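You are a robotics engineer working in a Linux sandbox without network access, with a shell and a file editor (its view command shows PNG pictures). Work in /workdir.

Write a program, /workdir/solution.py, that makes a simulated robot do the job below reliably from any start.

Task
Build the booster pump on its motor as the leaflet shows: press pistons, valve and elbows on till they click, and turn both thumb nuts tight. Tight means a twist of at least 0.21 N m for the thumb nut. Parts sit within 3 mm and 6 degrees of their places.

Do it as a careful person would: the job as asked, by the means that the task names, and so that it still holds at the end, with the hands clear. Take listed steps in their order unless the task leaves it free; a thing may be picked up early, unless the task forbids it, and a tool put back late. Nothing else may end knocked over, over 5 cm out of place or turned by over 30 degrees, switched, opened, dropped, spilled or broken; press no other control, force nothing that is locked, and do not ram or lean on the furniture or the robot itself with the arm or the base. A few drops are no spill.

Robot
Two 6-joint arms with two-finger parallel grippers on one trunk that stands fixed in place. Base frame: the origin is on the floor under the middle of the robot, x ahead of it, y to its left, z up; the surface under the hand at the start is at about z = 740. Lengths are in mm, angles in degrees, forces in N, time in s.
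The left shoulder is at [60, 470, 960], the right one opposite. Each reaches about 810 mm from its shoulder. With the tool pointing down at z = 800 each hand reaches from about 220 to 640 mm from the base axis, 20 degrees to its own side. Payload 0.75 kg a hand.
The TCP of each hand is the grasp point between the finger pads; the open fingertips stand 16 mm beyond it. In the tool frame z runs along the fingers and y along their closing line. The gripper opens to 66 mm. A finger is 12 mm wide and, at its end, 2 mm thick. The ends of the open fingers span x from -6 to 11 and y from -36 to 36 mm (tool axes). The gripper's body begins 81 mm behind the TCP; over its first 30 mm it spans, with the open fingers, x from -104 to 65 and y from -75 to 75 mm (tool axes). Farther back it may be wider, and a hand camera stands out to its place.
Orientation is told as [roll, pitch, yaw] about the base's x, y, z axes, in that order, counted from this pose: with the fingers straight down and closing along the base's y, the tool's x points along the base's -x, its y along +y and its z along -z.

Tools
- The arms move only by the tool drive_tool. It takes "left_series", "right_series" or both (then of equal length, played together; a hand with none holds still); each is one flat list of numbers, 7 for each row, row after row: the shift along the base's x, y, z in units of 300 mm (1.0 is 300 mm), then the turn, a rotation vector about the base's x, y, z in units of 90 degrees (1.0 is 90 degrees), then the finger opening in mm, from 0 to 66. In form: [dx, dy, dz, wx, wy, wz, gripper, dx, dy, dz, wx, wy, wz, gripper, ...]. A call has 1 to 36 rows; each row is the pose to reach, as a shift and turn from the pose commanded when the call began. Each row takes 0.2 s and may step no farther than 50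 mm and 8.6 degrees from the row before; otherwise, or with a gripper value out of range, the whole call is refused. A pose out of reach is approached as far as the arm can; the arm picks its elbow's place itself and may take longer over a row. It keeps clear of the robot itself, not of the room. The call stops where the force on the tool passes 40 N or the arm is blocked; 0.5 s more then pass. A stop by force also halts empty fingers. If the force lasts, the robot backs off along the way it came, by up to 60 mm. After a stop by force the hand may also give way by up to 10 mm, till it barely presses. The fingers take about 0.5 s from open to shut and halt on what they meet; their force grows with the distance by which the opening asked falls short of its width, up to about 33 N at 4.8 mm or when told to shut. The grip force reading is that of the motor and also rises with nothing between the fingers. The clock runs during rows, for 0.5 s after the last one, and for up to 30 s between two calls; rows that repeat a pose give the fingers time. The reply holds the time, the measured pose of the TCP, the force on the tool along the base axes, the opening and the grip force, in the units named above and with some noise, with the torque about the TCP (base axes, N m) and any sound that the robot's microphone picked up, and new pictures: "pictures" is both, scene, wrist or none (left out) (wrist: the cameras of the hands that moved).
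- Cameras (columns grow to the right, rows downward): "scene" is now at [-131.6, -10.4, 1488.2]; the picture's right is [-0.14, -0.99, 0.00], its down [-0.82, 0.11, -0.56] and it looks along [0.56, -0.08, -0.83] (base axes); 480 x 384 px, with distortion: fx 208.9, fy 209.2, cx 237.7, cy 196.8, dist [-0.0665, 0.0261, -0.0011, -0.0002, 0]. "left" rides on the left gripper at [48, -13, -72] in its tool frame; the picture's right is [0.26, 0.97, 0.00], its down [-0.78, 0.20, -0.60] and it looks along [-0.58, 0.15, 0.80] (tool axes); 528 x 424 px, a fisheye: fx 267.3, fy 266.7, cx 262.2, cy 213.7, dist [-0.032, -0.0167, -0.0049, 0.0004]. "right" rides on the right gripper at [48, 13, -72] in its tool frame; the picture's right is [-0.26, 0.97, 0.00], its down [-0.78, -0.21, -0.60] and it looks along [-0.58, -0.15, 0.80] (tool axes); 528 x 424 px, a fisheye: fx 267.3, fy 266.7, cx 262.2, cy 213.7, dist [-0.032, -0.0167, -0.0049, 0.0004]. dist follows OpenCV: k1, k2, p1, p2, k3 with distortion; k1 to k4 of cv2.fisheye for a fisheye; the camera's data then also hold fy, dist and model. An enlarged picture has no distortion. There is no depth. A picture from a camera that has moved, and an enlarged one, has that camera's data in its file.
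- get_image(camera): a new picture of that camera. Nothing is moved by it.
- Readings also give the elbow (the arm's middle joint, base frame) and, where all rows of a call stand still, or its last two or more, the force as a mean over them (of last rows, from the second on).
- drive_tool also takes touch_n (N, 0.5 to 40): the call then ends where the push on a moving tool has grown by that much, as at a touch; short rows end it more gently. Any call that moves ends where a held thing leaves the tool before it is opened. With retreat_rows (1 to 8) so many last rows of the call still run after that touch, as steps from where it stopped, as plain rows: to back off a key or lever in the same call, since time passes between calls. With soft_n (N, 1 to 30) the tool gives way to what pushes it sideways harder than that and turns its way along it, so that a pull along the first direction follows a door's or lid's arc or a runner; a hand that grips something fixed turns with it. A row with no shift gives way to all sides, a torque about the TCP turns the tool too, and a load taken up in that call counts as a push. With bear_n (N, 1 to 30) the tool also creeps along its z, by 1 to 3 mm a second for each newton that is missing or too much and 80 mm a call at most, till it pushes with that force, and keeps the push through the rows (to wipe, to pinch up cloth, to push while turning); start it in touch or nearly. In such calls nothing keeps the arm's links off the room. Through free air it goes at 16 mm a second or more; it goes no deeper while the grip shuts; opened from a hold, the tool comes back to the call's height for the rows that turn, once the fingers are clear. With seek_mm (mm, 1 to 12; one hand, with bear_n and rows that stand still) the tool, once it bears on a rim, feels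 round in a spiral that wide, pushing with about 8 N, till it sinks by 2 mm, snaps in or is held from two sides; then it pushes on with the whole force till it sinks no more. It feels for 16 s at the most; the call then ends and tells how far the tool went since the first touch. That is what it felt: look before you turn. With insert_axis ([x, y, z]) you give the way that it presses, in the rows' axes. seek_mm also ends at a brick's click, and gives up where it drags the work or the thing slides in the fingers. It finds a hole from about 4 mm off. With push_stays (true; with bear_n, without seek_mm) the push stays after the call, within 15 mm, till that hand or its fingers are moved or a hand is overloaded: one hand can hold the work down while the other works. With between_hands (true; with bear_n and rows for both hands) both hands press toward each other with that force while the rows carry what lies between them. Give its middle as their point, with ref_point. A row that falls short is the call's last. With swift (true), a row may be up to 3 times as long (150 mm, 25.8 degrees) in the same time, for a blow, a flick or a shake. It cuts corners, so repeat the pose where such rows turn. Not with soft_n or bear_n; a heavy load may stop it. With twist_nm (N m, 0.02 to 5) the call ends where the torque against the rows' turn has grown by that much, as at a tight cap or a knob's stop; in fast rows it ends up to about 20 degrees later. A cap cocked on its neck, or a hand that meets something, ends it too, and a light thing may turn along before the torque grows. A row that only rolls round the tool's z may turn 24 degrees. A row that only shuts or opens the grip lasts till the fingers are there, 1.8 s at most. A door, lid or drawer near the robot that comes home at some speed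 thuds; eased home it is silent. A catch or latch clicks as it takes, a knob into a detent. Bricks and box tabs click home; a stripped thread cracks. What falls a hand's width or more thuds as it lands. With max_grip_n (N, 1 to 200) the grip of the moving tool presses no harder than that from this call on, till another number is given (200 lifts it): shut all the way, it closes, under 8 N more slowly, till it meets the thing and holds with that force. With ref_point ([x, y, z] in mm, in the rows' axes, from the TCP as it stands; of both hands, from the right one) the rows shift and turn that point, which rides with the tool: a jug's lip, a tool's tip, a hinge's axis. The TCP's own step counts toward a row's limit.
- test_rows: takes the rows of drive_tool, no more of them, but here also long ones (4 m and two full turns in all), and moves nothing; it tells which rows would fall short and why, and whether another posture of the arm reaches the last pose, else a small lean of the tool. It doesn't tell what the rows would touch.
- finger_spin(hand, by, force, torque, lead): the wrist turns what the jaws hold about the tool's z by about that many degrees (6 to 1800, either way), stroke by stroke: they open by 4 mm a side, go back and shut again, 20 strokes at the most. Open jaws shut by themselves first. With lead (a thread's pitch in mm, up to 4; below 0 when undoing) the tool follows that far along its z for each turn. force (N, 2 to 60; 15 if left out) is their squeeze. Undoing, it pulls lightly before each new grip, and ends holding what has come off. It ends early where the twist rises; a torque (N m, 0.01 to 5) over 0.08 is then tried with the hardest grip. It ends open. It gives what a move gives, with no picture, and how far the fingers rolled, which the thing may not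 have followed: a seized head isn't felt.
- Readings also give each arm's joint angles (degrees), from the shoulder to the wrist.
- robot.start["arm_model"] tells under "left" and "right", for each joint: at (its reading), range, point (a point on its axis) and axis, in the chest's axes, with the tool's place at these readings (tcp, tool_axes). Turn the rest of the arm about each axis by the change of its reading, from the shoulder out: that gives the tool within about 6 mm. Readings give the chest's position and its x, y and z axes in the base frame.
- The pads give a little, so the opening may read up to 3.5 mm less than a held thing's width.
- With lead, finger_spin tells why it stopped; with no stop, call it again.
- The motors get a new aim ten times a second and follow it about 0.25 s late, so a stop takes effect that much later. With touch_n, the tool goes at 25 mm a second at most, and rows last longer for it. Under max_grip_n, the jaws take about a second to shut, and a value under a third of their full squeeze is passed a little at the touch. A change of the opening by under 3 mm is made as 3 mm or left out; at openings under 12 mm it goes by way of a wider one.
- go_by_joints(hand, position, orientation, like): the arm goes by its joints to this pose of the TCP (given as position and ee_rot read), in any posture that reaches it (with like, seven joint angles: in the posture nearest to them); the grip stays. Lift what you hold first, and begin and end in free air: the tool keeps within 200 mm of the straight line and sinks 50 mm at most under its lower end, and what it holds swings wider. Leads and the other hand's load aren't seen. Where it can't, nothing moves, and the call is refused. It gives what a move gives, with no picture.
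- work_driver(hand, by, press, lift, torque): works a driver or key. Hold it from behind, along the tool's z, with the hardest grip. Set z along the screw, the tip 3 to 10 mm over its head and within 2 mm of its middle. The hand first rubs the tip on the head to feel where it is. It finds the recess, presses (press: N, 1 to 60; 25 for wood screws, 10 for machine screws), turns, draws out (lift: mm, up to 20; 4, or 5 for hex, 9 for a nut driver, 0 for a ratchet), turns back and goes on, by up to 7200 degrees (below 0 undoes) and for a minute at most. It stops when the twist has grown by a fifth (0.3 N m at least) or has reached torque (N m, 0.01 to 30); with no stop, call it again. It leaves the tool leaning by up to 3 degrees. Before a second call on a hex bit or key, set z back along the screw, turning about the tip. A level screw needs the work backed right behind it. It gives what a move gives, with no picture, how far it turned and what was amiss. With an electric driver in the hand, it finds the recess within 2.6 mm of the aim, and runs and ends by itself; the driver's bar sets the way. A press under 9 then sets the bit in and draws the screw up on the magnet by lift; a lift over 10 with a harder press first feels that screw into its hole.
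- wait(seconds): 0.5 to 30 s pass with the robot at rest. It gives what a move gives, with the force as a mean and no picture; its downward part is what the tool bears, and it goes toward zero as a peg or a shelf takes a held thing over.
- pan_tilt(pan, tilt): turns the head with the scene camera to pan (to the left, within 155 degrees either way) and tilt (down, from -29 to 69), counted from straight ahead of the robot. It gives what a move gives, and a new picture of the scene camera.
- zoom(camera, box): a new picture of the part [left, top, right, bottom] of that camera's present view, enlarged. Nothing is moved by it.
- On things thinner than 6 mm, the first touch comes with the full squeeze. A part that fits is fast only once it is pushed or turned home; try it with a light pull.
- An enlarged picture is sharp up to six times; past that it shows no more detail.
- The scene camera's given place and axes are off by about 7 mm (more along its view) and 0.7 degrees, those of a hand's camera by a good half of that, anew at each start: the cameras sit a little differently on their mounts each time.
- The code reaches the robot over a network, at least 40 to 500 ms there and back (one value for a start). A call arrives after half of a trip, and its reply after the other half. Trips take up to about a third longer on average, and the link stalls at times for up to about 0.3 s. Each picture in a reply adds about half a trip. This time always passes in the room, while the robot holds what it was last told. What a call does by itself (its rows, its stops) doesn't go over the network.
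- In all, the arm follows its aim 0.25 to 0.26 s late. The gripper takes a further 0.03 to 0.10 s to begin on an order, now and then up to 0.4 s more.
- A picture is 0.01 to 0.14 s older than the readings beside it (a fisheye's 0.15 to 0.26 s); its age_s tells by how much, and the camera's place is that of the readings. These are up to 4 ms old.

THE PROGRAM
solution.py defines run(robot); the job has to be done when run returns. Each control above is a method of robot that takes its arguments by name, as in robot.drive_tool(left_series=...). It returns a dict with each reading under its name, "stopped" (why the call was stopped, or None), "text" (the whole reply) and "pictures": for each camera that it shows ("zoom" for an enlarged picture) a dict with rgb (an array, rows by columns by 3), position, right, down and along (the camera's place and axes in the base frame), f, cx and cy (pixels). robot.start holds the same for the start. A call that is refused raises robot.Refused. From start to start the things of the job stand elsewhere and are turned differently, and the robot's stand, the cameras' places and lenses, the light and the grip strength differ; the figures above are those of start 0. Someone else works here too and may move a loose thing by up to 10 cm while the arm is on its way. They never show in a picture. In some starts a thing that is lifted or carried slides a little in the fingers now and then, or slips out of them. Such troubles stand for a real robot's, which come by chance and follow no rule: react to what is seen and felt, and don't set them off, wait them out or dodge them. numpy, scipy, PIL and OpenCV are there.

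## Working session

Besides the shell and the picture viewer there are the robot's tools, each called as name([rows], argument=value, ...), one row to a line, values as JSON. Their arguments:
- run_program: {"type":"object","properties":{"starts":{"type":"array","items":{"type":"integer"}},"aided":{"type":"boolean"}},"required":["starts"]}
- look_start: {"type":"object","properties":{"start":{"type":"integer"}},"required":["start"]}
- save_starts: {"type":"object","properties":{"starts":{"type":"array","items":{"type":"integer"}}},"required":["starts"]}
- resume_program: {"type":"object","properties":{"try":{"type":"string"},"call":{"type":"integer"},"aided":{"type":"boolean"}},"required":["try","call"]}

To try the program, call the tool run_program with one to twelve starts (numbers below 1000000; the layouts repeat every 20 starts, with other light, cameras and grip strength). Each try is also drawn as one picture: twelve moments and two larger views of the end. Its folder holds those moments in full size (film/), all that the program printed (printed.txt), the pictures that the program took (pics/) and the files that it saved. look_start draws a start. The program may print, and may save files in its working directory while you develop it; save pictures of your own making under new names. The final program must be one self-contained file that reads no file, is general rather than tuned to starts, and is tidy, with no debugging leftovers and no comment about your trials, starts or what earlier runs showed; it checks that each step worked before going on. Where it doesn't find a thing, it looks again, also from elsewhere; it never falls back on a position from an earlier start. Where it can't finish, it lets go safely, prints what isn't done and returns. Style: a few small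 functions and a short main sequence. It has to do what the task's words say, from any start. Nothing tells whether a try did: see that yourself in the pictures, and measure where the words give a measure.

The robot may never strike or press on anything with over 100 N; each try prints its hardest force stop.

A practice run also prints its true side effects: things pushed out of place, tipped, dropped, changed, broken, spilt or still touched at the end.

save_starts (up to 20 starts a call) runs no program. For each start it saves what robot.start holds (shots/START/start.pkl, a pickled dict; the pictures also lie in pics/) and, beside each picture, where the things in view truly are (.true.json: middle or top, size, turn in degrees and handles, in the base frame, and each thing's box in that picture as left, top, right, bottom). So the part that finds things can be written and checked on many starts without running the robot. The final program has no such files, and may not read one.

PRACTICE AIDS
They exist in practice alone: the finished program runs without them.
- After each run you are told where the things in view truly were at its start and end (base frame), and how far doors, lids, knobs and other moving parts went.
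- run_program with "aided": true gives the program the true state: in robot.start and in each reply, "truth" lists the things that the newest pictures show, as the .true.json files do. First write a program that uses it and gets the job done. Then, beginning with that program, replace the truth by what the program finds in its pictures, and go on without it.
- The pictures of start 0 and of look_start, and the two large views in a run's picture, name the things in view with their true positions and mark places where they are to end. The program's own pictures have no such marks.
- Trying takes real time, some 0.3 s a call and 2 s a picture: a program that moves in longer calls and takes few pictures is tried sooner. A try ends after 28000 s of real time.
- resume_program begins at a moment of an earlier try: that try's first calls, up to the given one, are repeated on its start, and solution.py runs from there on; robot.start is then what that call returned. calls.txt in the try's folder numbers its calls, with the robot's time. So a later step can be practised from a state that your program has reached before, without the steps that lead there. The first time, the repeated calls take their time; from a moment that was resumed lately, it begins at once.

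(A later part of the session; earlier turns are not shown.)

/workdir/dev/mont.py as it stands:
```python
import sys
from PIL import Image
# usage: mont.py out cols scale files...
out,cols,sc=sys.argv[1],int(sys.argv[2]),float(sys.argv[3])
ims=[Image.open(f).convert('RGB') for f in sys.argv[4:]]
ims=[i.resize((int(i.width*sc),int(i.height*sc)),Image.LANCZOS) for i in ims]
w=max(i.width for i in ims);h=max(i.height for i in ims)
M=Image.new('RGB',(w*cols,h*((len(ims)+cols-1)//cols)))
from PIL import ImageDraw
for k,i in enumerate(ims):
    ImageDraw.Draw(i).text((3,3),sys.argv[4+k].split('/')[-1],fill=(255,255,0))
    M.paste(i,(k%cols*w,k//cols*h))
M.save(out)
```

run_program(starts=[0])

```text
start 0: the program ran to its end; ended at 225 s after 189 calls; force stops 0; side effects: none; picture: runs/004_start0/film.png
truly, at the start (base frame, mm): pump motor middle [400.0, 9.0, 832.0], turned -31.0 degrees; cam bearing middle [345.0, -252.0, 750.0], turned 2.0 degrees; wobble plate middle [484.0, -285.0, 752.0], turned 2.0 degrees; drive housing middle [312.0, 335.0, 754.0], turned 1.0 degrees; diaphragm middle [314.0, 231.0, 756.0], turned 1.0 degrees; valve plate middle [438.0, 337.0, 754.0], turned 1.0 degrees; head gasket middle [440.0, 233.0, 753.0], turned 1.0 degrees; pump head middle [452.0, -212.0, 762.0], turned 2.0 degrees; piston middle [293.0, -202.0, 749.0], turned -88.0 degrees; piston middle [295.0, -254.0, 749.0], turned -88.0 degrees; piston middle [297.0, -306.0, 749.0], turned -88.0 degrees; piston middle [299.0, -358.0, 749.0], turned -88.0 degrees; outlet valve middle [343.0, -200.0, 750.0], turned -88.0 degrees; thumb nut middle [347.0, -304.0, 751.0], turned 92.0 degrees; pump elbow middle [410.0, -293.0, 761.0], turned -88.0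 degrees; thumb nut middle [349.0, -356.0, 751.0], turned 92.0 degrees
truly, at the end (base frame, mm): pump motor middle [400.0, 9.0, 832.0], turned -31.0 degrees; cam bearing middle [345.0, -252.0, 750.0], turned 2.0 degrees; wobble plate middle [484.0, -285.0, 752.0], turned 2.0 degrees; drive housing middle [312.0, 335.0, 754.0], turned 1.0 degrees; diaphragm middle [314.0, 231.0, 756.0], turned 1.0 degrees; valve plate middle [438.0, 337.0, 754.0], turned 1.0 degrees; head gasket middle [440.0, 233.0, 753.0], turned 1.0 degrees; pump head middle [452.0, -212.0, 762.0], turned 2.0 degrees; piston middle [293.0, -202.0, 749.0], turned -88.0 degrees; piston middle [295.0, -254.0, 749.0], turned -88.0 degrees; piston middle [297.0, -306.0, 749.0], turned -88.0 degrees; piston middle [299.0, -358.0, 749.0], turned -88.0 degrees; outlet valve middle [343.0, -200.0, 750.0], turned -88.0 degrees; thumb nut middle [347.0, -304.0, 751.0], turned 92.0 degrees; pump elbow middle [410.0, -293.0, 761.0], turned -88.0 degrees; thumb nut middle [349.0, -356.0, 751.0], turned 92.0 degrees
.5, 53.7, -1.5] None []
right cmd [389.6  -8.2 960. ] err [-1.6 -2.4 -5.3] [-0.2  1.1  0.3] F [0.8, -1.2, 0.1] [54.1, 27.0, 0.0, 75.1, 1.4, 53.7, -1.3] None []
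right cmd [388.4  -7.3 960. ] err [-0.8 -3.  -5.2] [-0.2  1.1  0.2] F [-1.9, -1.8, 0.0] [54.1, 27.1, 0.0, 75.1, 1.3, 53.7, -1.2] None []
right cmd [ 284.2 -154.1 1000. ] err [-0.6  0.3 -4.6] [-0.1  1.1  0.2] F [1.4, 3.0, 0.1] [54.3, 6.9, 0.0, 93.9, 0.8, 80.0, -0.7] None []
left cmd [ 364.4   57.3 1000. ] err [-1.8  2.6 -1.2] [-0.1  0.9 -0. ] F [-2.3, 4.0, -1.5] [53.2, 24.2, 0.0, 68.4, 0.9, 77.9, -0.5] None []
left cmd [388.1  25.1 960. ] err [-2.7  4.2 -0.9] [ 0.2  1.2 -0.2] F [-3.4, 4.5, 0.2] [53.2, 33.9, 0.0, 59.8, 0.9, 77.2, -0.6] None []
left cmd [400.   9. 960.] err [ -0.6   1.6 -13.3] [ 1.   1.7 -0.1] F [4.8, -6.0, 0.0] [53.2, 32.7, 0.0, 65.8, 0.9, 63.4, -0.6] None []
left cmd [400.   9. 960.] err [ -0.7   0.6 -12.9] [ 0.8  1.7 -0.3] F [3.4, -5.2, 0.1] [53.2, 26.6, 0.0, 78.7, 1.4, 46.4, -1.1] None []
left cmd [364.4  57.3 920. ] err [-1.6  1.  -9.4] [ 0.5  1.5 -0.5] F [2.5, -3.5, -2.0] [53.2, 18.2, 0.0, 99.8, 2.0, 33.4, -2.0] None []
left cmd [346.6  81.4 880. ] err [-0.4 -1.7 -2.2] [ 1.8  1.9 -0.8] F [3.1, -2.2, -1.3] [53.3, 14.8, 0.0, 119.4, 17.3, 3.6, -17.7] None ["left hand out of reach, approached as far as the arm canrow 2 (row 2: the arm can't take that pose from this posture; short by 5.0 mm and 1.0 degrees)"]
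left cmd [382.2  33.1 960. ] err [1.3 1.7 1.8] [ 0.5  1.2 -0.3] F [-2.9, 5.2, -0.3] [58.1, 29.1, 0.0, 69.0, -13.9, 69.0, 47.6] None []
left cmd [382.2  33.1 960. ] err [-1.  -0.9  1.4] [ 1.8  1.4 -0.1] F [-4.5, 4.4, -2.1] [48.7, 30.3, 0.0, 67.1, 14.6, 71.1, -48.2] None []
left cmd [370.3  49.2 970. ] err [-0.  -0.4  3.3] [ 0.1  0.9 -0.1] F [-4.3, 5.1, -1.6] [53.3, 36.2, 0.0, 52.6, 0.8, 91.8, 79.6] None []
left cmd [370.3  49.2 970. ] err [ 1.9 -2.3  2.1] [1.7 0.8 0.1] F [-0.4, 1.5, 0.4] [53.7, 38.4, 0.0, 49.0, -0.4, 94.5, -79.8] None []
left cmd [ 340.6   89.5 1000. ] err [ 3.1 -5.6 -4.9] [ 1.9  2.3 -0.3] F [5.4, -5.3, 1.2] [53.4, 27.0, 0.0, 64.1, 0.7, 91.8, -0.5] None []
left cmd [376.3  41.2 980. ] err [ 0.4 -1.5  3.4] [ 1.1  1.7 -0.3] F [-5.0, 6.3, -2.7] [53.4, 41.5, 0.0, 41.3, 0.7, 99.2, -0.4] None []
left cmd [388.1  25.1 960. ] err [ 1.2 -3.  -9.4] [ 2.1  2.6 -0.4] F [3.9, -4.7, 0.7] [53.3, 26.9, 0.0, 75.5, 1.2, 55.9, -1.0] None []
steps
left cmd [ 281.3  170.  1000. ] err [ 3.5 -4.3  0. ] [ 1.   1.6 -0.2] F [2.8, -3.1, -0.8] [53.2, 5.7, 0.0, 94.3, 0.7, 81.7, -0.7] None []
```

```bash
cd /workdir; P=$(ls -d runs/* | tail -1); ls $P; cut -c1-170 $P/printed.txt | head -76; python3 dev/mont.py /tmp/a.png 6 0.6 $(ls $P/pics/*zoom.png | sed -n '1,11p;21,31p')
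```

```text
calls.txt
film
film.png
log.pkl
pics
printed.txt
solution.py
left cmd [ 330.  330. 1000.] err [0.4 0.3 2.4] [ 0.   0.4 -0.2] F [3.1, -1.5, 0.5] [27.1, -8.9, 0.0, 111.0, 0.3, 78.3, 26.8] None []
right cmd [ 365.3  -39.9 1000. ] err [-0.3 -4.1 -1.3] [-0.5  1.1 -0.1] F [-2.2, -3.7, 0.2] [54.2, 27.8, 0.0, 62.5, 0.6, 80.7, -0.4] None []
right cmd [388.4  -7.3 960. ] err [-1.4 -5.5 -2.7] [-0.4  1.1  0.1] F [-3.2, -4.8, -1.1] [54.1, 37.8, 0.0, 53.3, 0.8, 79.9, -0.7] None []
right cmd [400.   9. 960.] err [ -0.9  -3.2 -15.5] [-1.2  1.9  0.1] F [4.1, 6.7, 0.4] [54.2, 36.1, 0.0, 60.2, 1.1, 65.9, -0.7] None []
right cmd [400.   9. 960.] err [ -0.7  -2.4 -14.6] [-1.1  1.7  0.4] F [3.2, 4.4, 0.2] [54.2, 29.5, 0.0, 74.1, 1.5, 48.4, -1.4] None []
right cmd [365.3 -39.9 920. ] err [ -1.7  -3.1 -10.8] [-0.8  1.6  0.6] F [3.1, 4.4, -0.6] [54.1, 20.6, 0.0, 96.1, 2.2, 35.0, -2.3] None []
right cmd [347.9 -64.4 880. ] err [-0.7 -3.3 -7.2] [-1.1  1.   0.5] F [1.9, 3.4, -1.2] [54.1, 16.9, 0.0, 118.0, 27.4, 1.8, -27.9] None []
right cmd [382.6 -15.5 960. ] err [-3.2 -1.8 -2.5] [-0.4  1.7 -0. ] F [-2.8, -3.8, -1.1] [49.5, 32.2, 0.0, 64.8, 15.8, 70.7, -48.6] None []
right cmd [382.6 -15.5 960. ] err [-2.  -3.5 -2.4] [0.  0.2 0.5] F [-2.1, -4.4, -1.3] [59.5, 31.1, 0.0, 66.8, -14.6, 68.4, 48.1] None []
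right cmd [371.1 -31.8 970. ] err [-0.6 -3.  -2.1] [-1.   1.6 -0.1] F [-2.9, -4.8, -1.9] [54.3, 40.8, 0.0, 45.5, 0.7, 95.4, -80.2] None []
right cmd [371.1 -31.8 970. ] err [ -0.2  -2.2 -13.6] [-1.2  0.5  0.2] F [1.5, 1.1, -1.7] [54.6, 40.5, 0.0, 48.3, -0.2, 92.5, 79.7] None []
right cmd [ 342.1  -72.5 1000. ] err [ -0.4   0.3 -10.5] [-0.7  1.4 -0.4] F [3.1, 4.6, -0.3] [54.4, 27.7, 0.0, 63.9, 0.8, 89.8, 0.2] None []
right cmd [376.8 -23.6 980. ] err [-1.7 -1.9 -1.7] [ 0.1  0.8 -0.2] F [-4.7, -5.9, -1.9] [54.4, 43.3, 0.0, 39.0, 0.7, 98.2, 0.1] None []
right cmd [388.4  -7.3 960. ] err [ -1.5  -3.1 -14.1] [-1.3  1.6  0.1] F [2.1, 3.5, -0.2] [54.3, 28.1, 0.0, 74.9, 0.9, 54.1, -0.7] None []
steps
right cmd [388.4  -7.3 958.5] err [ -1.3  -2.9 -12.2] [-1.2  1.5  0.1] F [2.2, 4.0, 0.0] [54.3, 28.0, 0.0, 74.9, 0.9, 54.0, -0.7] None []
right cmd [388.4  -7.3 957. ] err [ -0.8  -2.5 -10.3] [-1.   1.4  0.1] F [2.2, 3.0, 0.3] [54.3, 28.0, 0.0, 74.9, 0.9, 53.8, -0.7] None []
right cmd [388.4  -7.3 955.5] err [-1.  -2.2 -9.5] [-0.9  1.3  0.2] F [2.9, 3.8, 0.8] [54.3, 28.0, 0.0, 75.1, 0.9, 53.5, -0.8] None []
right cmd [388.4  -7.3 954. ] err [-0.9 -2.1 -8.5] [-0.8  1.3  0.2] F [2.5, 3.3, 0.0] [54.3, 27.9, 0.0, 75.3, 0.9, 53.2, -0.8] None []
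right cmd [388.4  -7.3 952.5] err [-0.6 -1.9 -7.5] [-0.7  1.1  0.2] F [1.5, 2.0, 0.3] [54.3, 27.9, 0.0, 75.4, 0.9, 53.0, -0.8] None []
right cmd [388.4  -7.3 951. ] err [-0.9 -1.9 -6.9] [-0.7  1.1  0.2] F [2.5, 2.5, 0.5] [54.3, 27.9, 0.0, 75.6, 0.9, 52.7, -0.8] None []
right cmd [388.4  -7.3 952.5] err [-1.  -1.9 -8.4] [-0.7  1.1  0.2] F [1.8, 2.5, 0.2] [54.3, 27.9, 0.0, 75.6, 0.9, 52.7, -0.8] None []
right cmd [388.4  -7.3 954. ] err [ -1.2  -2.1 -10. ] [-0.7  1.2  0.2] F [-0.6, -0.2, -1.3] [54.3, 27.9, 0.0, 75.6, 0.9, 52.8, -0.8] None []
right cmd [388.4  -7.3 955.5] err [ -1.4  -2.6 -11.4] [-0.9  1.3  0.2] F [0.1, -0.8, -0.6] [54.4, 27.9, 0.0, 75.6, 0.9, 53.0, -0.8] None []
right cmd [388.4  -7.3 957. ] err [ -2.1  -3.  -13.2] [-1.1  1.4  0.2] F [-0.4, -0.7, -2.0] [54.4, 27.9, 0.0, 75.6, 0.9, 53.3, -0.8] None []
right cmd [388.4  -7.3 958.5] err [ -1.8  -3.2 -13.6] [-1.1  1.4  0.2] F [0.5, 0.1, -1.7] [54.4, 27.9, 0.0, 75.4, 0.9, 53.5, -0.8] None []
right cmd [388.4  -7.3 960. ] err [ -1.7  -2.9 -12.9] [-1.1  1.4  0.2] F [-0.3, -0.4, -1.8] [54.4, 27.8, 0.0, 75.0, 0.9, 53.9, -0.8] None []
right cmd [388.4  -7.3 961.5] err [ -2.   -3.3 -14.2] [-1.2  1.5  0.2] F [0.7, 0.2, -1.7] [54.4, 27.8, 0.0, 75.0, 0.9, 54.1, -0.8] None []
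right cmd [388.4  -7.3 963. ] err [ -1.8  -3.3 -15.4] [-1.2  1.5  0.2] F [0.4, 1.2, -1.9] [54.4, 27.8, 0.0, 75.0, 0.9, 54.1, -0.8] None []
right cmd [388.4  -7.3 964.5] err [ -2.1  -3.6 -16.7] [-1.3  1.6  0.2] F [0.8, 1.0, -1.7] [54.4, 27.8, 0.0, 74.9, 0.9, 54.3, -0.8] None []
right cmd [388.4  -7.3 966. ] err [ -2.3  -3.9 -17. ] [-1.4  1.7  0.2] F [1.0, 0.4, -2.7] [54.4, 27.8, 0.0, 74.7, 0.9, 54.6, -0.8] None []
right cmd [388.4  -7.3 964.5] err [ -2.   -3.3 -14.5] [-1.3  1.6  0.2] F [-0.3, 0.6, -0.6] [54.4, 27.7, 0.0, 74.6, 0.9, 54.7, -0.8] None []
right cmd [388.4  -7.3 963. ] err [ -1.9  -3.2 -12.6] [-1.2  1.5  0.2] F [1.1, 1.7, 0.5] [54.4, 27.7, 0.0, 74.6, 0.9, 54.7, -0.8] None []
right cmd [388.4  -7.3 961.5] err [ -1.5  -2.6 -10.5] [-1.   1.4  0.2] F [3.3, 3.3, 1.1] [54.4, 27.7, 0.0, 74.6, 0.9, 54.4, -0.8] None []
right cmd [388.4  -7.3 960. ] err [-1.3 -2.3 -8.7] [-0.9  1.3  0.2] F [1.6, 2.0, 0.1] [54.4, 27.6, 0.0, 74.6, 0.9, 54.2, -0.8] None []
right cmd [389.3  -6.1 960. ] err [-2.1 -3.4 -8.6] [-0.8  1.3  0.2] F [-0.6, -0.6, -1.1] [54.4, 27.6, 0.0, 74.6, 0.9, 54.2, -0.8] None []
right cmd [390.2  -4.9 960. ] err [-2.1 -3.6 -6.7] [-0.7  1.1  0.2] F [-2.1, -2.5, -1.3] [54.4, 27.6, 0.0, 74.3, 0.9, 54.2, -0.8] None []
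right cmd [391.   -3.6 960. ] err [-1.7 -3.  -2.9] [-0.2  0.8  0.2] F [-3.0, -3.8, -0.4] [54.4, 27.7, 0.0, 73.7, 0.9, 54.3, -0.8] None []
right cmd [391.9  -2.4 960. ] err [-1.9 -3.1 -1.7] [-0.2  0.8  0.2] F [-2.7, -4.2, -1.1] [54.4, 27.8, 0.0, 73.2, 0.9, 54.6, -0.8] None []
right cmd [392.8  -1.2 960. ] err [-2.5 -3.8 -3.1] [-0.3  0.8  0.2] F [-1.8, -3.6, -0.9] [54.4, 28.1, 0.0, 73.0, 0.9, 54.6, -0.8] None []
right cmd [393.6   0.  960. ] err [-2.2 -3.2 -2.5] [-0.2  0.8  0.2] F [-1.7, -4.3, -1.4] [54.4, 28.5, 0.0, 72.3, 0.9, 54.9, -0.8] None []
right cmd [392.8  -1.2 960. ] err [-1.3 -1.9 -2.5] [-0.2  0.8  0.2] F [0.0, -0.6, -0.3] [54.4, 28.5, 0.0, 72.3, 0.9, 54.9, -0.8] None []
right cmd [391.9  -2.4 960. ] err [-0.8 -1.6 -4.1] [-0.3  0.9  0.2] F [1.5, 2.4, 0.8] [54.4, 28.5, 0.0, 72.5, 0.9, 54.9, -0.8] None []
right cmd [391.   -3.6 960. ] err [-0.9 -1.8 -6.9] [-0.6  1.1  0.2] F [2.4, 3.0, 0.9] [54.4, 28.5, 0.0, 72.9, 0.9, 54.8, -0.8] None []
right cmd [390.2  -4.9 960. ] err [ -1.2  -2.2 -10.9] [-1.   1.4  0.2] F [3.3, 4.3, 0.7] [54.4, 28.5, 0.0, 73.6, 0.9, 54.6, -0.8] None []
right cmd [389.3  -6.1 960. ] err [ -1.2  -2.1 -13.1] [-1.2  1.5  0.2] F [3.8, 5.5, 0.0] [54.4, 28.4, 0.0, 74.1, 0.9, 54.4, -0.8] None []
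right cmd [388.4  -7.3 960. ] err [ -1.   -2.2 -14.8] [-1.3  1.6  0.2] F [3.6, 4.4, -0.5] [54.4, 28.3, 0.0, 74.6, 0.9, 54.2, -0.8] None []
right cmd [387.6  -8.5 960. ] err [ -1.   -1.9 -15. ] [-1.2  1.5  0.2] F [3.0, 4.5, 0.2] [54.4, 28.0, 0.0, 75.1, 0.9, 53.9, -0.8] None []
right cmd [386.7  -9.8 960. ] err [ -0.9  -1.7 -14.5] [-1.2  1.5  0.2] F [2.8, 3.9, 0.1] [54.4, 27.7, 0.0, 75.6, 0.9, 53.7, -0.8] None []
right cmd [385.8 -11.  960. ] err [ -0.8  -1.8 -15. ] [-1.2  1.5  0.2] F [4.2, 6.1, 0.3] [54.4, 27.4, 0.0, 76.1, 0.9, 53.4, -0.8] None []
right cmd [385.  -12.2 960. ] err [ -1.   -2.  -14.7] [-1.2  1.5  0.2] F [3.5, 5.8, -0.3] [54.4, 27.0, 0.0, 76.6, 0.9, 53.3, -0.8] None []
right cmd [385.8 -11.  960. ] err [ -1.9  -3.3 -14.4] [-1.2  1.5  0.2] F [0.7, 1.1, -1.4] [54.4, 27.0, 0.0, 76.6, 0.9, 53.3, -0.8] None []
right cmd [386.7  -9.8 960. ] err [ -2.3  -3.9 -13. ] [-1.1  1.4  0.2] F [-0.9, -0.1, -0.8] [54.4, 27.0, 0.0, 76.5, 0.9, 53.3, -0.8] None []
right cmd [387.6  -8.5 960. ] err [ -2.5  -3.8 -10.2] [-0.8  1.3  0.2] F [-0.7, -1.9, -1.8] [54.4, 27.0, 0.0, 76.0, 0.9, 53.4, -0.8] None []
right cmd [388.4  -7.3 960. ] err [-2.4 -3.8 -7.3] [-0.5  1.   0.2] F [-2.0, -3.4, -0.7] [54.4, 27.0, 0.0, 75.6, 0.9, 53.6, -0.8] None []
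right cmd [387.2  -6.4 960. ] err [-1.3 -4.4 -7. ] [-0.5  1.   0.2] F [0.0, -2.7, 0.0] [54.4, 27.0, 0.0, 75.5, 0.9, 53.6, -0.8] None []
right cmd [386.   -5.6 960. ] err [-1.3 -3.7 -6.5] [-0.5  1.   0.2] F [-1.4, -2.6, -0.8] [54.6, 27.0, 0.0, 75.4, 0.8, 53.6, -0.5] None []
right cmd [384.8  -4.7 960. ] err [-0.6 -4.4 -6.4] [-0.5  1.   0.2] F [-0.9, -3.2, -0.9] [54.7, 27.0, 0.0, 75.4, 0.7, 53.7, -0.4] None []
right cmd [383.5  -3.8 960. ] err [-1.  -3.7 -5.9] [-0.5  1.   0.2] F [-1.4, -2.9, -0.2] [54.9, 27.0, 0.0, 75.2, 0.6, 53.8, -0.1] None []
right cmd [382.3  -3.  960. ] err [-1.6 -3.  -5.5] [-0.4  1.   0.3] F [-2.3, -1.5, -1.1] [55.2, 27.0, 0.0, 75.2, 0.5, 53.8, 0.2] None []
right cmd [381.1  -2.1 960. ] err [-1.4 -3.3 -5.2] [-0.4  1.   0.2] F [-1.6, -2.9, 0.4] [55.3, 27.0, 0.0, 75.1, 0.4, 53.8, 0.3] None []
right cmd [382.3  -3.  960. ] err [-2.5 -2.2 -5. ] [-0.4  1.   0.2] F [-3.0, -2.7, -1.0] [55.3, 27.0, 0.0, 75.1, 0.4, 53.8, 0.3] None []
right cmd [383.5  -3.8 960. ] err [-3.5 -1.5 -4.9] [-0.4  1.   0.3] F [-0.7, -0.8, 0.0] [55.3, 27.0, 0.0, 75.1, 0.5, 53.8, 0.2] None []
right cmd [384.8  -4.7 960. ] err [-3.3 -1.3 -4.9] [-0.2  1.1  0.4] F [-0.6, 0.5, 0.4] [55.1, 27.0, 0.0, 75.1, 0.8, 53.8, -0.1] None []
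right cmd [386.   -5.6 960. ] err [-1.8 -2.2 -5.3] [-0.2  1.1  0.3] F [-0.5, 1.4, 0.5] [54.7, 27.0, 0.0, 75.1, 0.9, 53.7, -0.5] None []
right cmd [387.2  -6.4 960. ] err [-2.6 -1.7 -5.3] [-0.3  1.   0.4] F [-0.4, -0.5, 1.4] [54.7, 27.1, 0.0, 75.1, 1.0, 53.7, -0.7] None []
right cmd [388.4  -7.3 960. ] err [-2.1 -2.  -5.2] [-0.3  1.   0.4] F [1.1, 0.4, 0.3] [54.4, 27.0, 0.0, 75.1, 1.1, 53.7, -0.9] None []
right cmd [389.6  -8.2 960. ] err [-2.  -2.1 -5.3] [-0.2  1.1  0.3] F [0.8, 0.9, 0.5] [54.2, 27.0, 0.0, 75.1, 1.2, 53.7, -1.1] None []
right cmd [390.9  -9.  960. ] err [-2.2 -2.3 -5.2] [-0.2  1.1  0.3] F [1.4, 1.8, 0.5] [54.0, 27.0, 0.0, 75.1, 1.3, 53.7, -1.4] None []
right cmd [392.1  -9.9 960. ] err [-2.2 -1.9 -5.3] [-0.2  1.1  0.3] F [0.6, -0.5, -0.1] [53.9, 27.0, 0.0, 75.1, 1.4, 53.7, -1.6] None []
right cmd [393.3 -10.8 960. ] err [-2.5 -2.  -5.3] [-0.2  1.1  0.3] F [0.7, 0.6, 0.0] [53.7, 27.0, 0.0, 75.1, 1.5, 53.7, -1.8] None []
right cmd [392.1  -9.9 960. ] err [-1.2 -2.9 -5.3] [-0.2  1.1  0.3] F [0.4, -1.0, -0.9] [53.7, 27.0, 0.0, 75.1, 1.5, 53.7, -1.8] None []
right cmd [390.9  -9.  960. ] err [-1.3 -2.5 -5. ] [-0.2  1.1  0.2] F [-0.1, -1.2, 0.2] [53.9, 27.0, 0.0, 75.1, 1.5, 53.7, -1.5] None []
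right cmd [389.6  -8.2 960. ] err [-1.6 -2.4 -5.3] [-0.2  1.1  0.3] F [0.8, -1.2, 0.1] [54.1, 27.0, 0.0, 75.1, 1.4, 53.7, -1.3] None []
right cmd [388.4  -7.3 960. ] err [-0.8 -3.  -5.2] [-0.2  1.1  0.2] F [-1.9, -1.8, 0.0] [54.1, 27.1, 0.0, 75.1, 1.3, 53.7, -1.2] None []
right cmd [ 284.2 -154.1 1000. ] err [-0.6  0.3 -4.6] [-0.1  1.1  0.2] F [1.4, 3.0, 0.1] [54.3, 6.9, 0.0, 93.9, 0.8, 80.0, -0.7] None []
```

View /tmp/a.png

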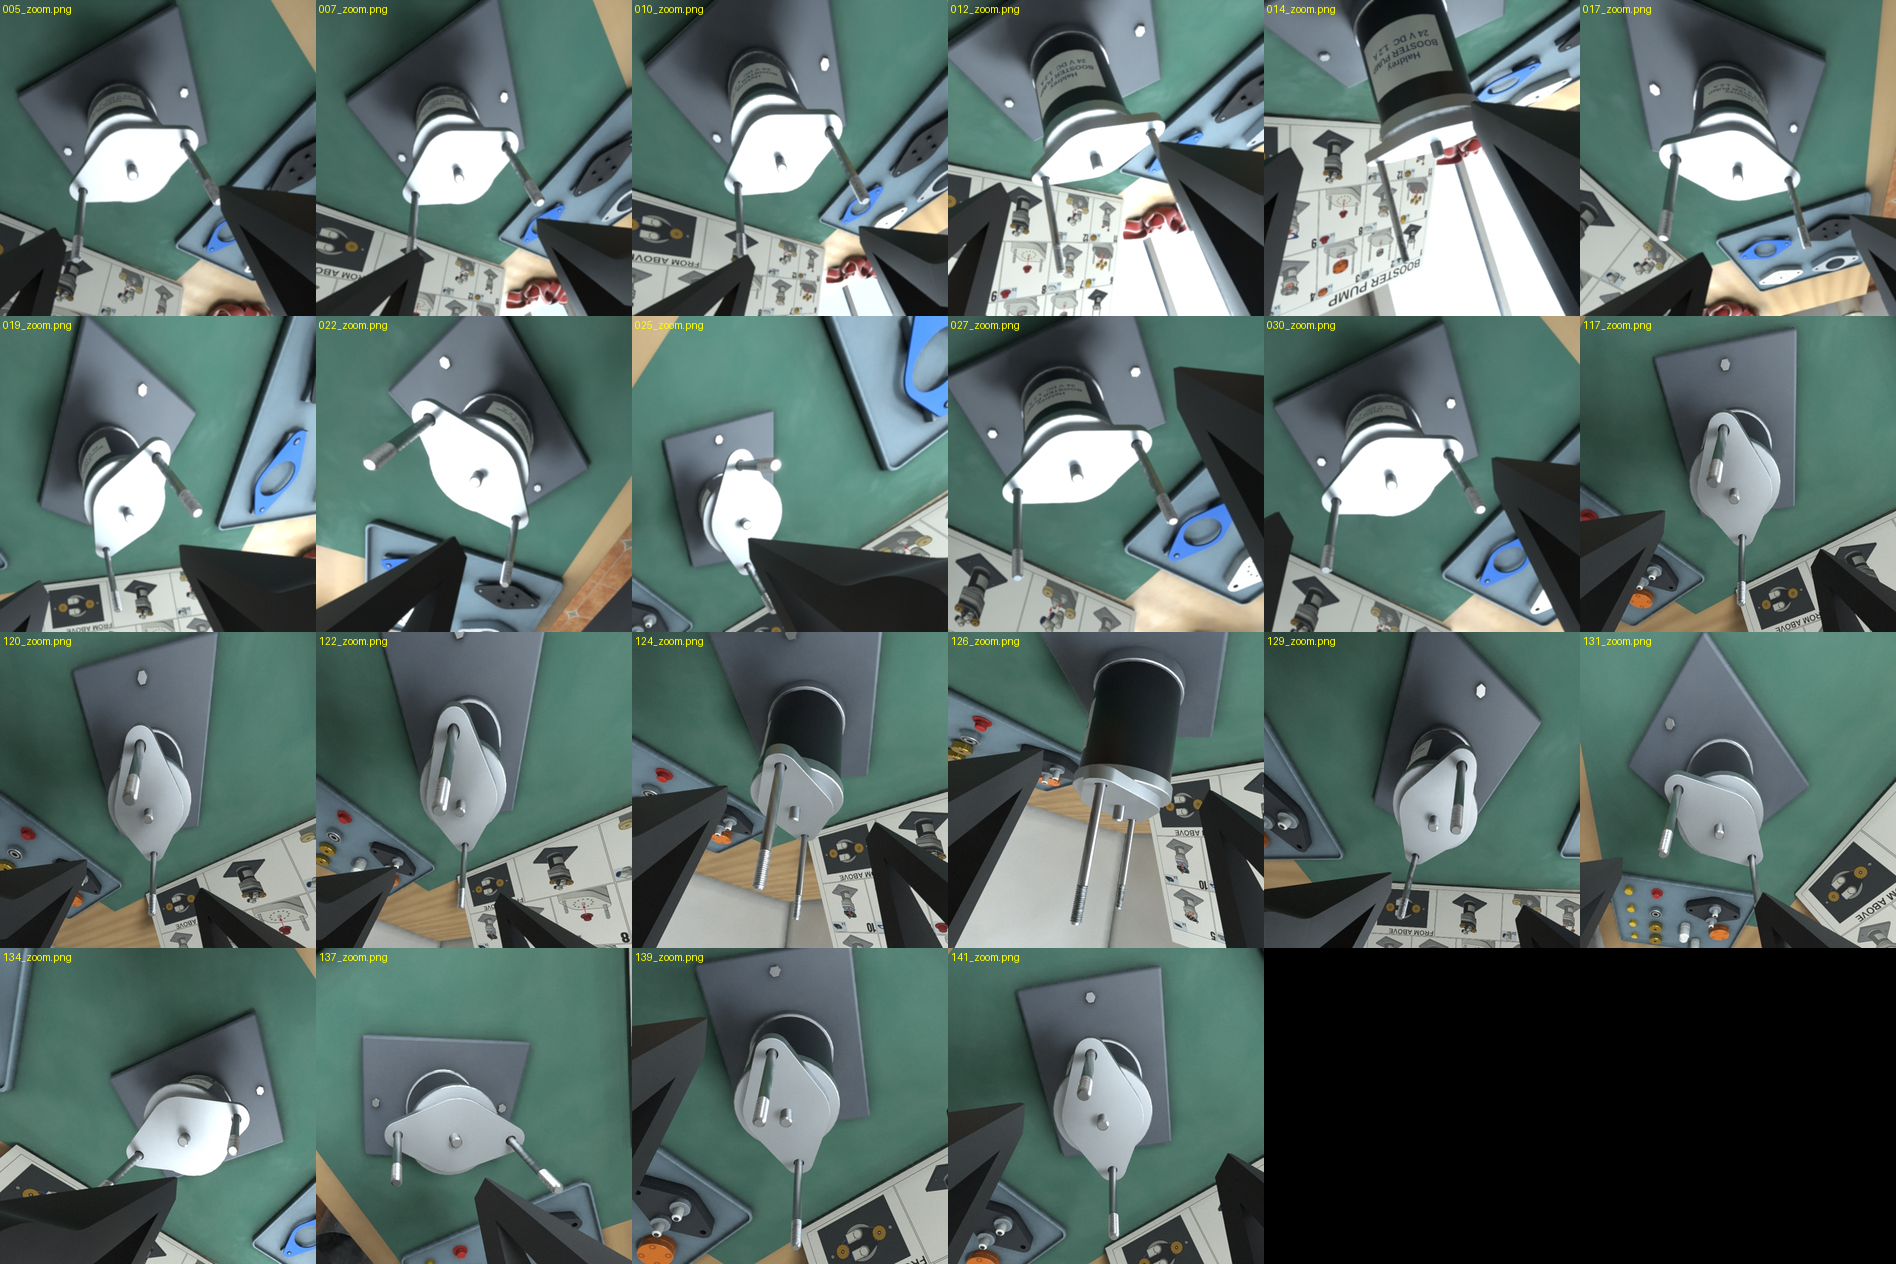

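```bash
cd /workdir; cat > dev/kin0.py <<'EOF'
import numpy as np,pickle
from scipy.spatial.transform import Rotation as Rot
R0=np.diag([-1.,1,-1])
def rot(rpy): return Rot.from_euler('xyz',rpy,degrees=True).as_matrix()@R0
def pose(R,p):
    T=np.eye(4);T[:3,:3]=R;T[:3,3]=p;return T
class Chain:
    def __init__(s,start,side):
        m=start['arm_model'][side];i=[0,1,3,4,5,6]
        s.at=np.array(m['at'])[i];s.pt=np.array(m['point'])[i]+[0,0,960];s.ax=np.array(m['axis'])[i];s.ax/=np.linalg.norm(s.ax,axis=1)[:,None]
        s.T0=pose(Rot.from_matrix(np.array(m['tool_axes']).T).as_matrix(),np.array(m['tcp'])+[0,0,960])
    def fk(s,q):
        T=np.eye(4);A=[];P=[]
        for k in range(6):
            A.append(T[:3,:3]@s.ax[k]);P.append(T[:3,:3]@s.pt[k]+T[:3,3])
            R=Rot.from_rotvec(s.ax[k]*(q[k]-s.at[k]),degrees=True).as_matrix()
            T=T@pose(R,s.pt[k]-R@s.pt[k])
        T=T@s.T0;A=np.array(A);P=np.array(P)
        return T,np.vstack([np.cross(A,T[:3,3]-P).T*np.pi/180,A.T])
    def ik(s,T,q):
        q=np.array(q,float)
        for _ in range(20):
            F,J=s.fk(q);e=np.r_[T[:3,3]-F[:3,3],Rot.from_matrix(T[:3,:3]@F[:3,:3].T).as_rotvec(degrees=True)]
            q+=np.linalg.solve(J,e)
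        return q
EOF
cat > dev/an1.py <<'EOF'
from kin0 import *
np.set_printoptions(precision=2,suppress=True,linewidth=200)
st=pickle.load(open('../shots/0/start.pkl','rb'))
LOG=pickle.load(open('../runs/004_start0/log.pkl','rb'))
for side in ['right']:
  C=Chain(st,side);prev=None
  for e in LOG:
    if e['kind']!='move' or e['side']!=side: continue
    o=e['o'];q=np.array(o[side+'_joint angles'])[[0,1,3,4,5,6]]
    T=pose(rot(o[side+'_ee_rot']),o[side+'_position'])
    qr=C.ik(T,q);qc=C.ik(e['cmd'],q)
    if prev is not None: print('dcmd',qc-prev,'read-cmd',qr-qc,' ik-q',np.abs(qr-q).max().round(2))
    prev=qc
EOF
cd dev; python3 an1.py | head -62
```

```text
dcmd [  0.    10.49 -10.32  -0.    -0.17   0.  ] read-cmd [-0.48 -0.51  1.32  0.78  0.2  -0.58]  ik-q 0.06
dcmd [ -0.    -3.52   7.91   0.   -14.38  -0.  ] read-cmd [-0.44  1.26  0.33  1.06  0.52 -0.63]  ik-q 0.04
dcmd [ -0.    -6.6   14.05   0.   -17.45  -0.  ] read-cmd [-0.46  1.24  0.15  1.47  0.52 -1.35]  ik-q 0.04
dcmd [ -0.    -8.57  21.98   0.   -13.41  -0.  ] read-cmd [-0.54  0.91  0.27  2.25  0.45 -2.37]  ik-q 0.14
dcmd [ -0.    -3.28  22.07   0.69 -33.79  -0.69] read-cmd [ -0.49   0.58  -0.01  26.13   1.13 -26.67]  ik-q 0.57
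dcmd [ -4.96  15.55 -53.12  14.23  68.77 -47.83] read-cmd [-0.22  0.32 -0.11  0.96  1.24  0.01]  ik-q 0.08
dcmd [  9.92  -0.01   0.02 -29.85  -0.01  97.06] read-cmd [-0.13 -0.9   1.95  0.27 -1.11 -0.41]  ik-q 0.09
dcmd [  -4.95    7.95  -18.11   14.88   23.92 -128.52] read-cmd [-0.4   0.99 -1.35  0.7   2.07 -0.22]  ik-q 0.1
dcmd [ -0.02  -0.03   0.05   0.09  -0.02 159.99] read-cmd [-0.    0.61  1.5  -0.33 -0.86 -0.18]  ik-q 0.08
dcmd [  0.01 -13.25  16.96  -0.04  -3.67 -80.  ] read-cmd [-0.23  1.2   0.06  0.71  0.14  0.2 ]  ik-q 0.09
dcmd [  0.    17.29 -26.24  -0.     8.95   0.  ] read-cmd [-0.22 -0.57  1.39  0.71 -0.42  0.11]  ik-q 0.09
dcmd [ -0.   -16.94  36.93   0.   -45.    -0.  ] read-cmd [-0.29  1.11  0.38  0.82  0.52 -0.62]  ik-q 0.08
dcmd [-0.    0.06  0.19  0.   -0.25 -0.  ] read-cmd [-0.3   1.02  0.17  0.82  0.71 -0.63]  ik-q 0.11
dcmd [-0.    0.06  0.19  0.   -0.25 -0.  ] read-cmd [-0.32  0.89  0.1   0.83  0.62 -0.66]  ik-q 0.06
dcmd [-0.    0.07  0.19  0.   -0.25 -0.  ] read-cmd [-0.29  0.82  0.08  0.88  0.6  -0.76]  ik-q 0.04
dcmd [-0.    0.07  0.18  0.   -0.25 -0.  ] read-cmd [-0.3   0.75  0.03  0.88  0.62 -0.77]  ik-q 0.07
dcmd [-0.    0.07  0.18  0.   -0.25 -0.  ] read-cmd [-0.31  0.66  0.04  0.89  0.51 -0.79]  ik-q 0.1
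dcmd [-0.    0.07  0.18  0.   -0.25 -0.  ] read-cmd [-0.28  0.6   0.02  0.88  0.58 -0.76]  ik-q 0.05
dcmd [ 0.   -0.07 -0.18 -0.    0.25  0.  ] read-cmd [-0.27  0.66  0.22  0.88  0.33 -0.75]  ik-q 0.06
dcmd [ 0.   -0.07 -0.18 -0.    0.25  0.  ] read-cmd [-0.27  0.73  0.39  0.87  0.19 -0.74]  ik-q 0.06
dcmd [ 0.   -0.07 -0.18 -0.    0.25  0.  ] read-cmd [-0.28  0.8   0.49  0.87  0.22 -0.75]  ik-q 0.11
dcmd [ 0.   -0.07 -0.19 -0.    0.25  0.  ] read-cmd [-0.24  0.85  0.71  0.85  0.15 -0.7 ]  ik-q 0.06
dcmd [ 0.   -0.06 -0.19 -0.    0.25  0.  ] read-cmd [-0.28  0.86  0.76  0.87  0.08 -0.75]  ik-q 0.06
dcmd [ 0.   -0.06 -0.19 -0.    0.25  0.  ] read-cmd [-0.27  0.88  0.59  0.86  0.23 -0.73]  ik-q 0.04
dcmd [ 0.   -0.06 -0.19 -0.    0.25  0.  ] read-cmd [-0.27  0.95  0.68  0.86  0.28 -0.72]  ik-q 0.07
dcmd [ 0.   -0.06 -0.19 -0.    0.25  0.  ] read-cmd [-0.29  0.96  0.92  0.87 -0.08 -0.75]  ik-q 0.06
dcmd [ 0.   -0.06 -0.19 -0.    0.25  0.  ] read-cmd [-0.28  1.05  0.98  0.86 -0.02 -0.73]  ik-q 0.08
dcmd [ 0.   -0.06 -0.2  -0.    0.25  0.  ] read-cmd [-0.28  1.04  1.03  0.85  0.04 -0.73]  ik-q 0.1
dcmd [-0.    0.06  0.2   0.   -0.25 -0.  ] read-cmd [-0.27  1.01  0.61  0.85  0.38 -0.71]  ik-q 0.11
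dcmd [-0.    0.06  0.19  0.   -0.25 -0.  ] read-cmd [-0.27  0.9   0.45  0.85  0.56 -0.72]  ik-q 0.08
dcmd [-0.    0.06  0.19  0.   -0.25 -0.  ] read-cmd [-0.27  0.78  0.31  0.85  0.51 -0.72]  ik-q 0.04
dcmd [-0.    0.06  0.19  0.   -0.25 -0.  ] read-cmd [-0.27  0.72  0.09  0.86  0.69 -0.72]  ik-q 0.14
dcmd [ 0.    0.31 -0.51 -0.    0.2   0.  ] read-cmd [-0.27  0.38  0.67  0.86  0.36 -0.72]  ik-q 0.04
dcmd [ 0.    0.31 -0.51 -0.    0.2   0.  ] read-cmd [-0.29  0.14  0.74  0.87  0.33 -0.74]  ik-q 0.17
dcmd [ 0.    0.31 -0.52 -0.    0.2   0.  ] read-cmd [-0.28 -0.23  0.78  0.86  0.06 -0.73]  ik-q 0.05
dcmd [ 0.    0.31 -0.52 -0.    0.21  0.  ] read-cmd [-0.27 -0.32  0.7   0.85  0.23 -0.71]  ik-q 0.11
dcmd [ 0.    0.32 -0.52 -0.    0.21  0.  ] read-cmd [-0.26 -0.4   1.07  0.85  0.03 -0.7 ]  ik-q 0.1
dcmd [ 0.    0.32 -0.53 -0.    0.21  0.  ] read-cmd [-0.24 -0.36  0.92  0.84  0.05 -0.68]  ik-q 0.06
dcmd [-0.   -0.32  0.53  0.   -0.21 -0.  ] read-cmd [-0.25 -0.02  0.34  0.84  0.28 -0.68]  ik-q 0.08
dcmd [-0.   -0.32  0.52  0.   -0.21 -0.  ] read-cmd [-0.27  0.28  0.1   0.85  0.42 -0.71]  ik-q 0.04
dcmd [-0.   -0.31  0.52  0.   -0.21 -0.  ] read-cmd [-0.27  0.54  0.14  0.85  0.42 -0.71]  ik-q 0.16
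dcmd [-0.   -0.31  0.52  0.   -0.2  -0.  ] read-cmd [-0.28  0.91  0.18  0.86  0.52 -0.73]  ik-q 0.05
dcmd [-0.   -0.31  0.51  0.   -0.2  -0.  ] read-cmd [-0.27  1.14  0.17  0.85  0.5  -0.72]  ik-q 0.06
dcmd [-0.   -0.31  0.51  0.   -0.2  -0.  ] read-cmd [-0.29  1.35  0.11  0.86  0.55 -0.75]  ik-q 0.06
dcmd [-0.   -0.31  0.5   0.   -0.2  -0.  ] read-cmd [-0.28  1.36  0.16  0.86  0.38 -0.73]  ik-q 0.07
dcmd [-0.   -0.31  0.5   0.   -0.19 -0.  ] read-cmd [-0.28  1.37  0.06  0.86  0.48 -0.74]  ik-q 0.08
dcmd [-0.   -0.3   0.5   0.   -0.19 -0.  ] read-cmd [-0.29  1.39  0.13  0.87  0.39 -0.76]  ik-q 0.06
dcmd [-0.   -0.3   0.49  0.   -0.19 -0.  ] read-cmd [-0.29  1.33  0.17  0.87  0.4  -0.76]  ik-q 0.07
dcmd [ 0.    0.3  -0.49 -0.    0.19  0.  ] read-cmd [-0.29  0.99  0.67  0.87  0.24 -0.76]  ik-q 0.06
dcmd [ 0.    0.3  -0.5  -0.    0.19  0.  ] read-cmd [-0.29  0.66  0.99  0.88  0.05 -0.76]  ik-q 0.06
dcmd [ 0.    0.31 -0.5  -0.    0.19  0.  ] read-cmd [-0.26  0.36  1.02  0.86  0.03 -0.73]  ik-q 0.08
dcmd [ 0.    0.31 -0.5  -0.    0.2   0.  ] read-cmd [-0.27 -0.01  1.17  0.87 -0.15 -0.73]  ik-q 0.1
dcmd [ 0.18  0.   -0.   -0.09  0.    0.22] read-cmd [-0.42  0.01  1.07  0.94 -0.08 -0.91]  ik-q 0.05
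dcmd [ 0.18  0.   -0.   -0.09  0.    0.22] read-cmd [-0.38  0.09  0.84  0.92  0.07 -0.86]  ik-q 0.12
dcmd [ 0.18  0.   -0.   -0.09  0.    0.22] read-cmd [-0.49  0.06  0.87  0.99  0.07 -1.  ]  ik-q 0.08
dcmd [ 0.18  0.   -0.01 -0.09  0.    0.22] read-cmd [-0.39  0.1   0.7   0.94  0.19 -0.88]  ik-q 0.06
dcmd [ 0.18  0.   -0.01 -0.09  0.    0.22] read-cmd [-0.34  0.06  0.72  1.04  0.11 -0.89]  ik-q 0.08
dcmd [ 0.18  0.01 -0.01 -0.09  0.    0.22] read-cmd [-0.33  0.03  0.72  0.92  0.15 -0.81]  ik-q 0.13
dcmd [-0.18 -0.01  0.01  0.09 -0.   -0.22] read-cmd [-0.15  0.07  0.61  0.82  0.21 -0.59]  ik-q 0.13
dcmd [-0.18 -0.    0.01  0.09 -0.   -0.22] read-cmd [-0.02  0.08  0.58  0.8   0.24 -0.55]  ik-q 0.09
dcmd [-0.18 -0.    0.01  0.09 -0.   -0.22] read-cmd [-0.12  0.08  0.6   1.09  0.11 -0.81]  ik-q 0.12
dcmd [-0.18 -0.    0.    0.09 -0.   -0.22] read-cmd [-0.31  0.11  0.62  1.14  0.06 -0.92]  ik-q 0.07
```

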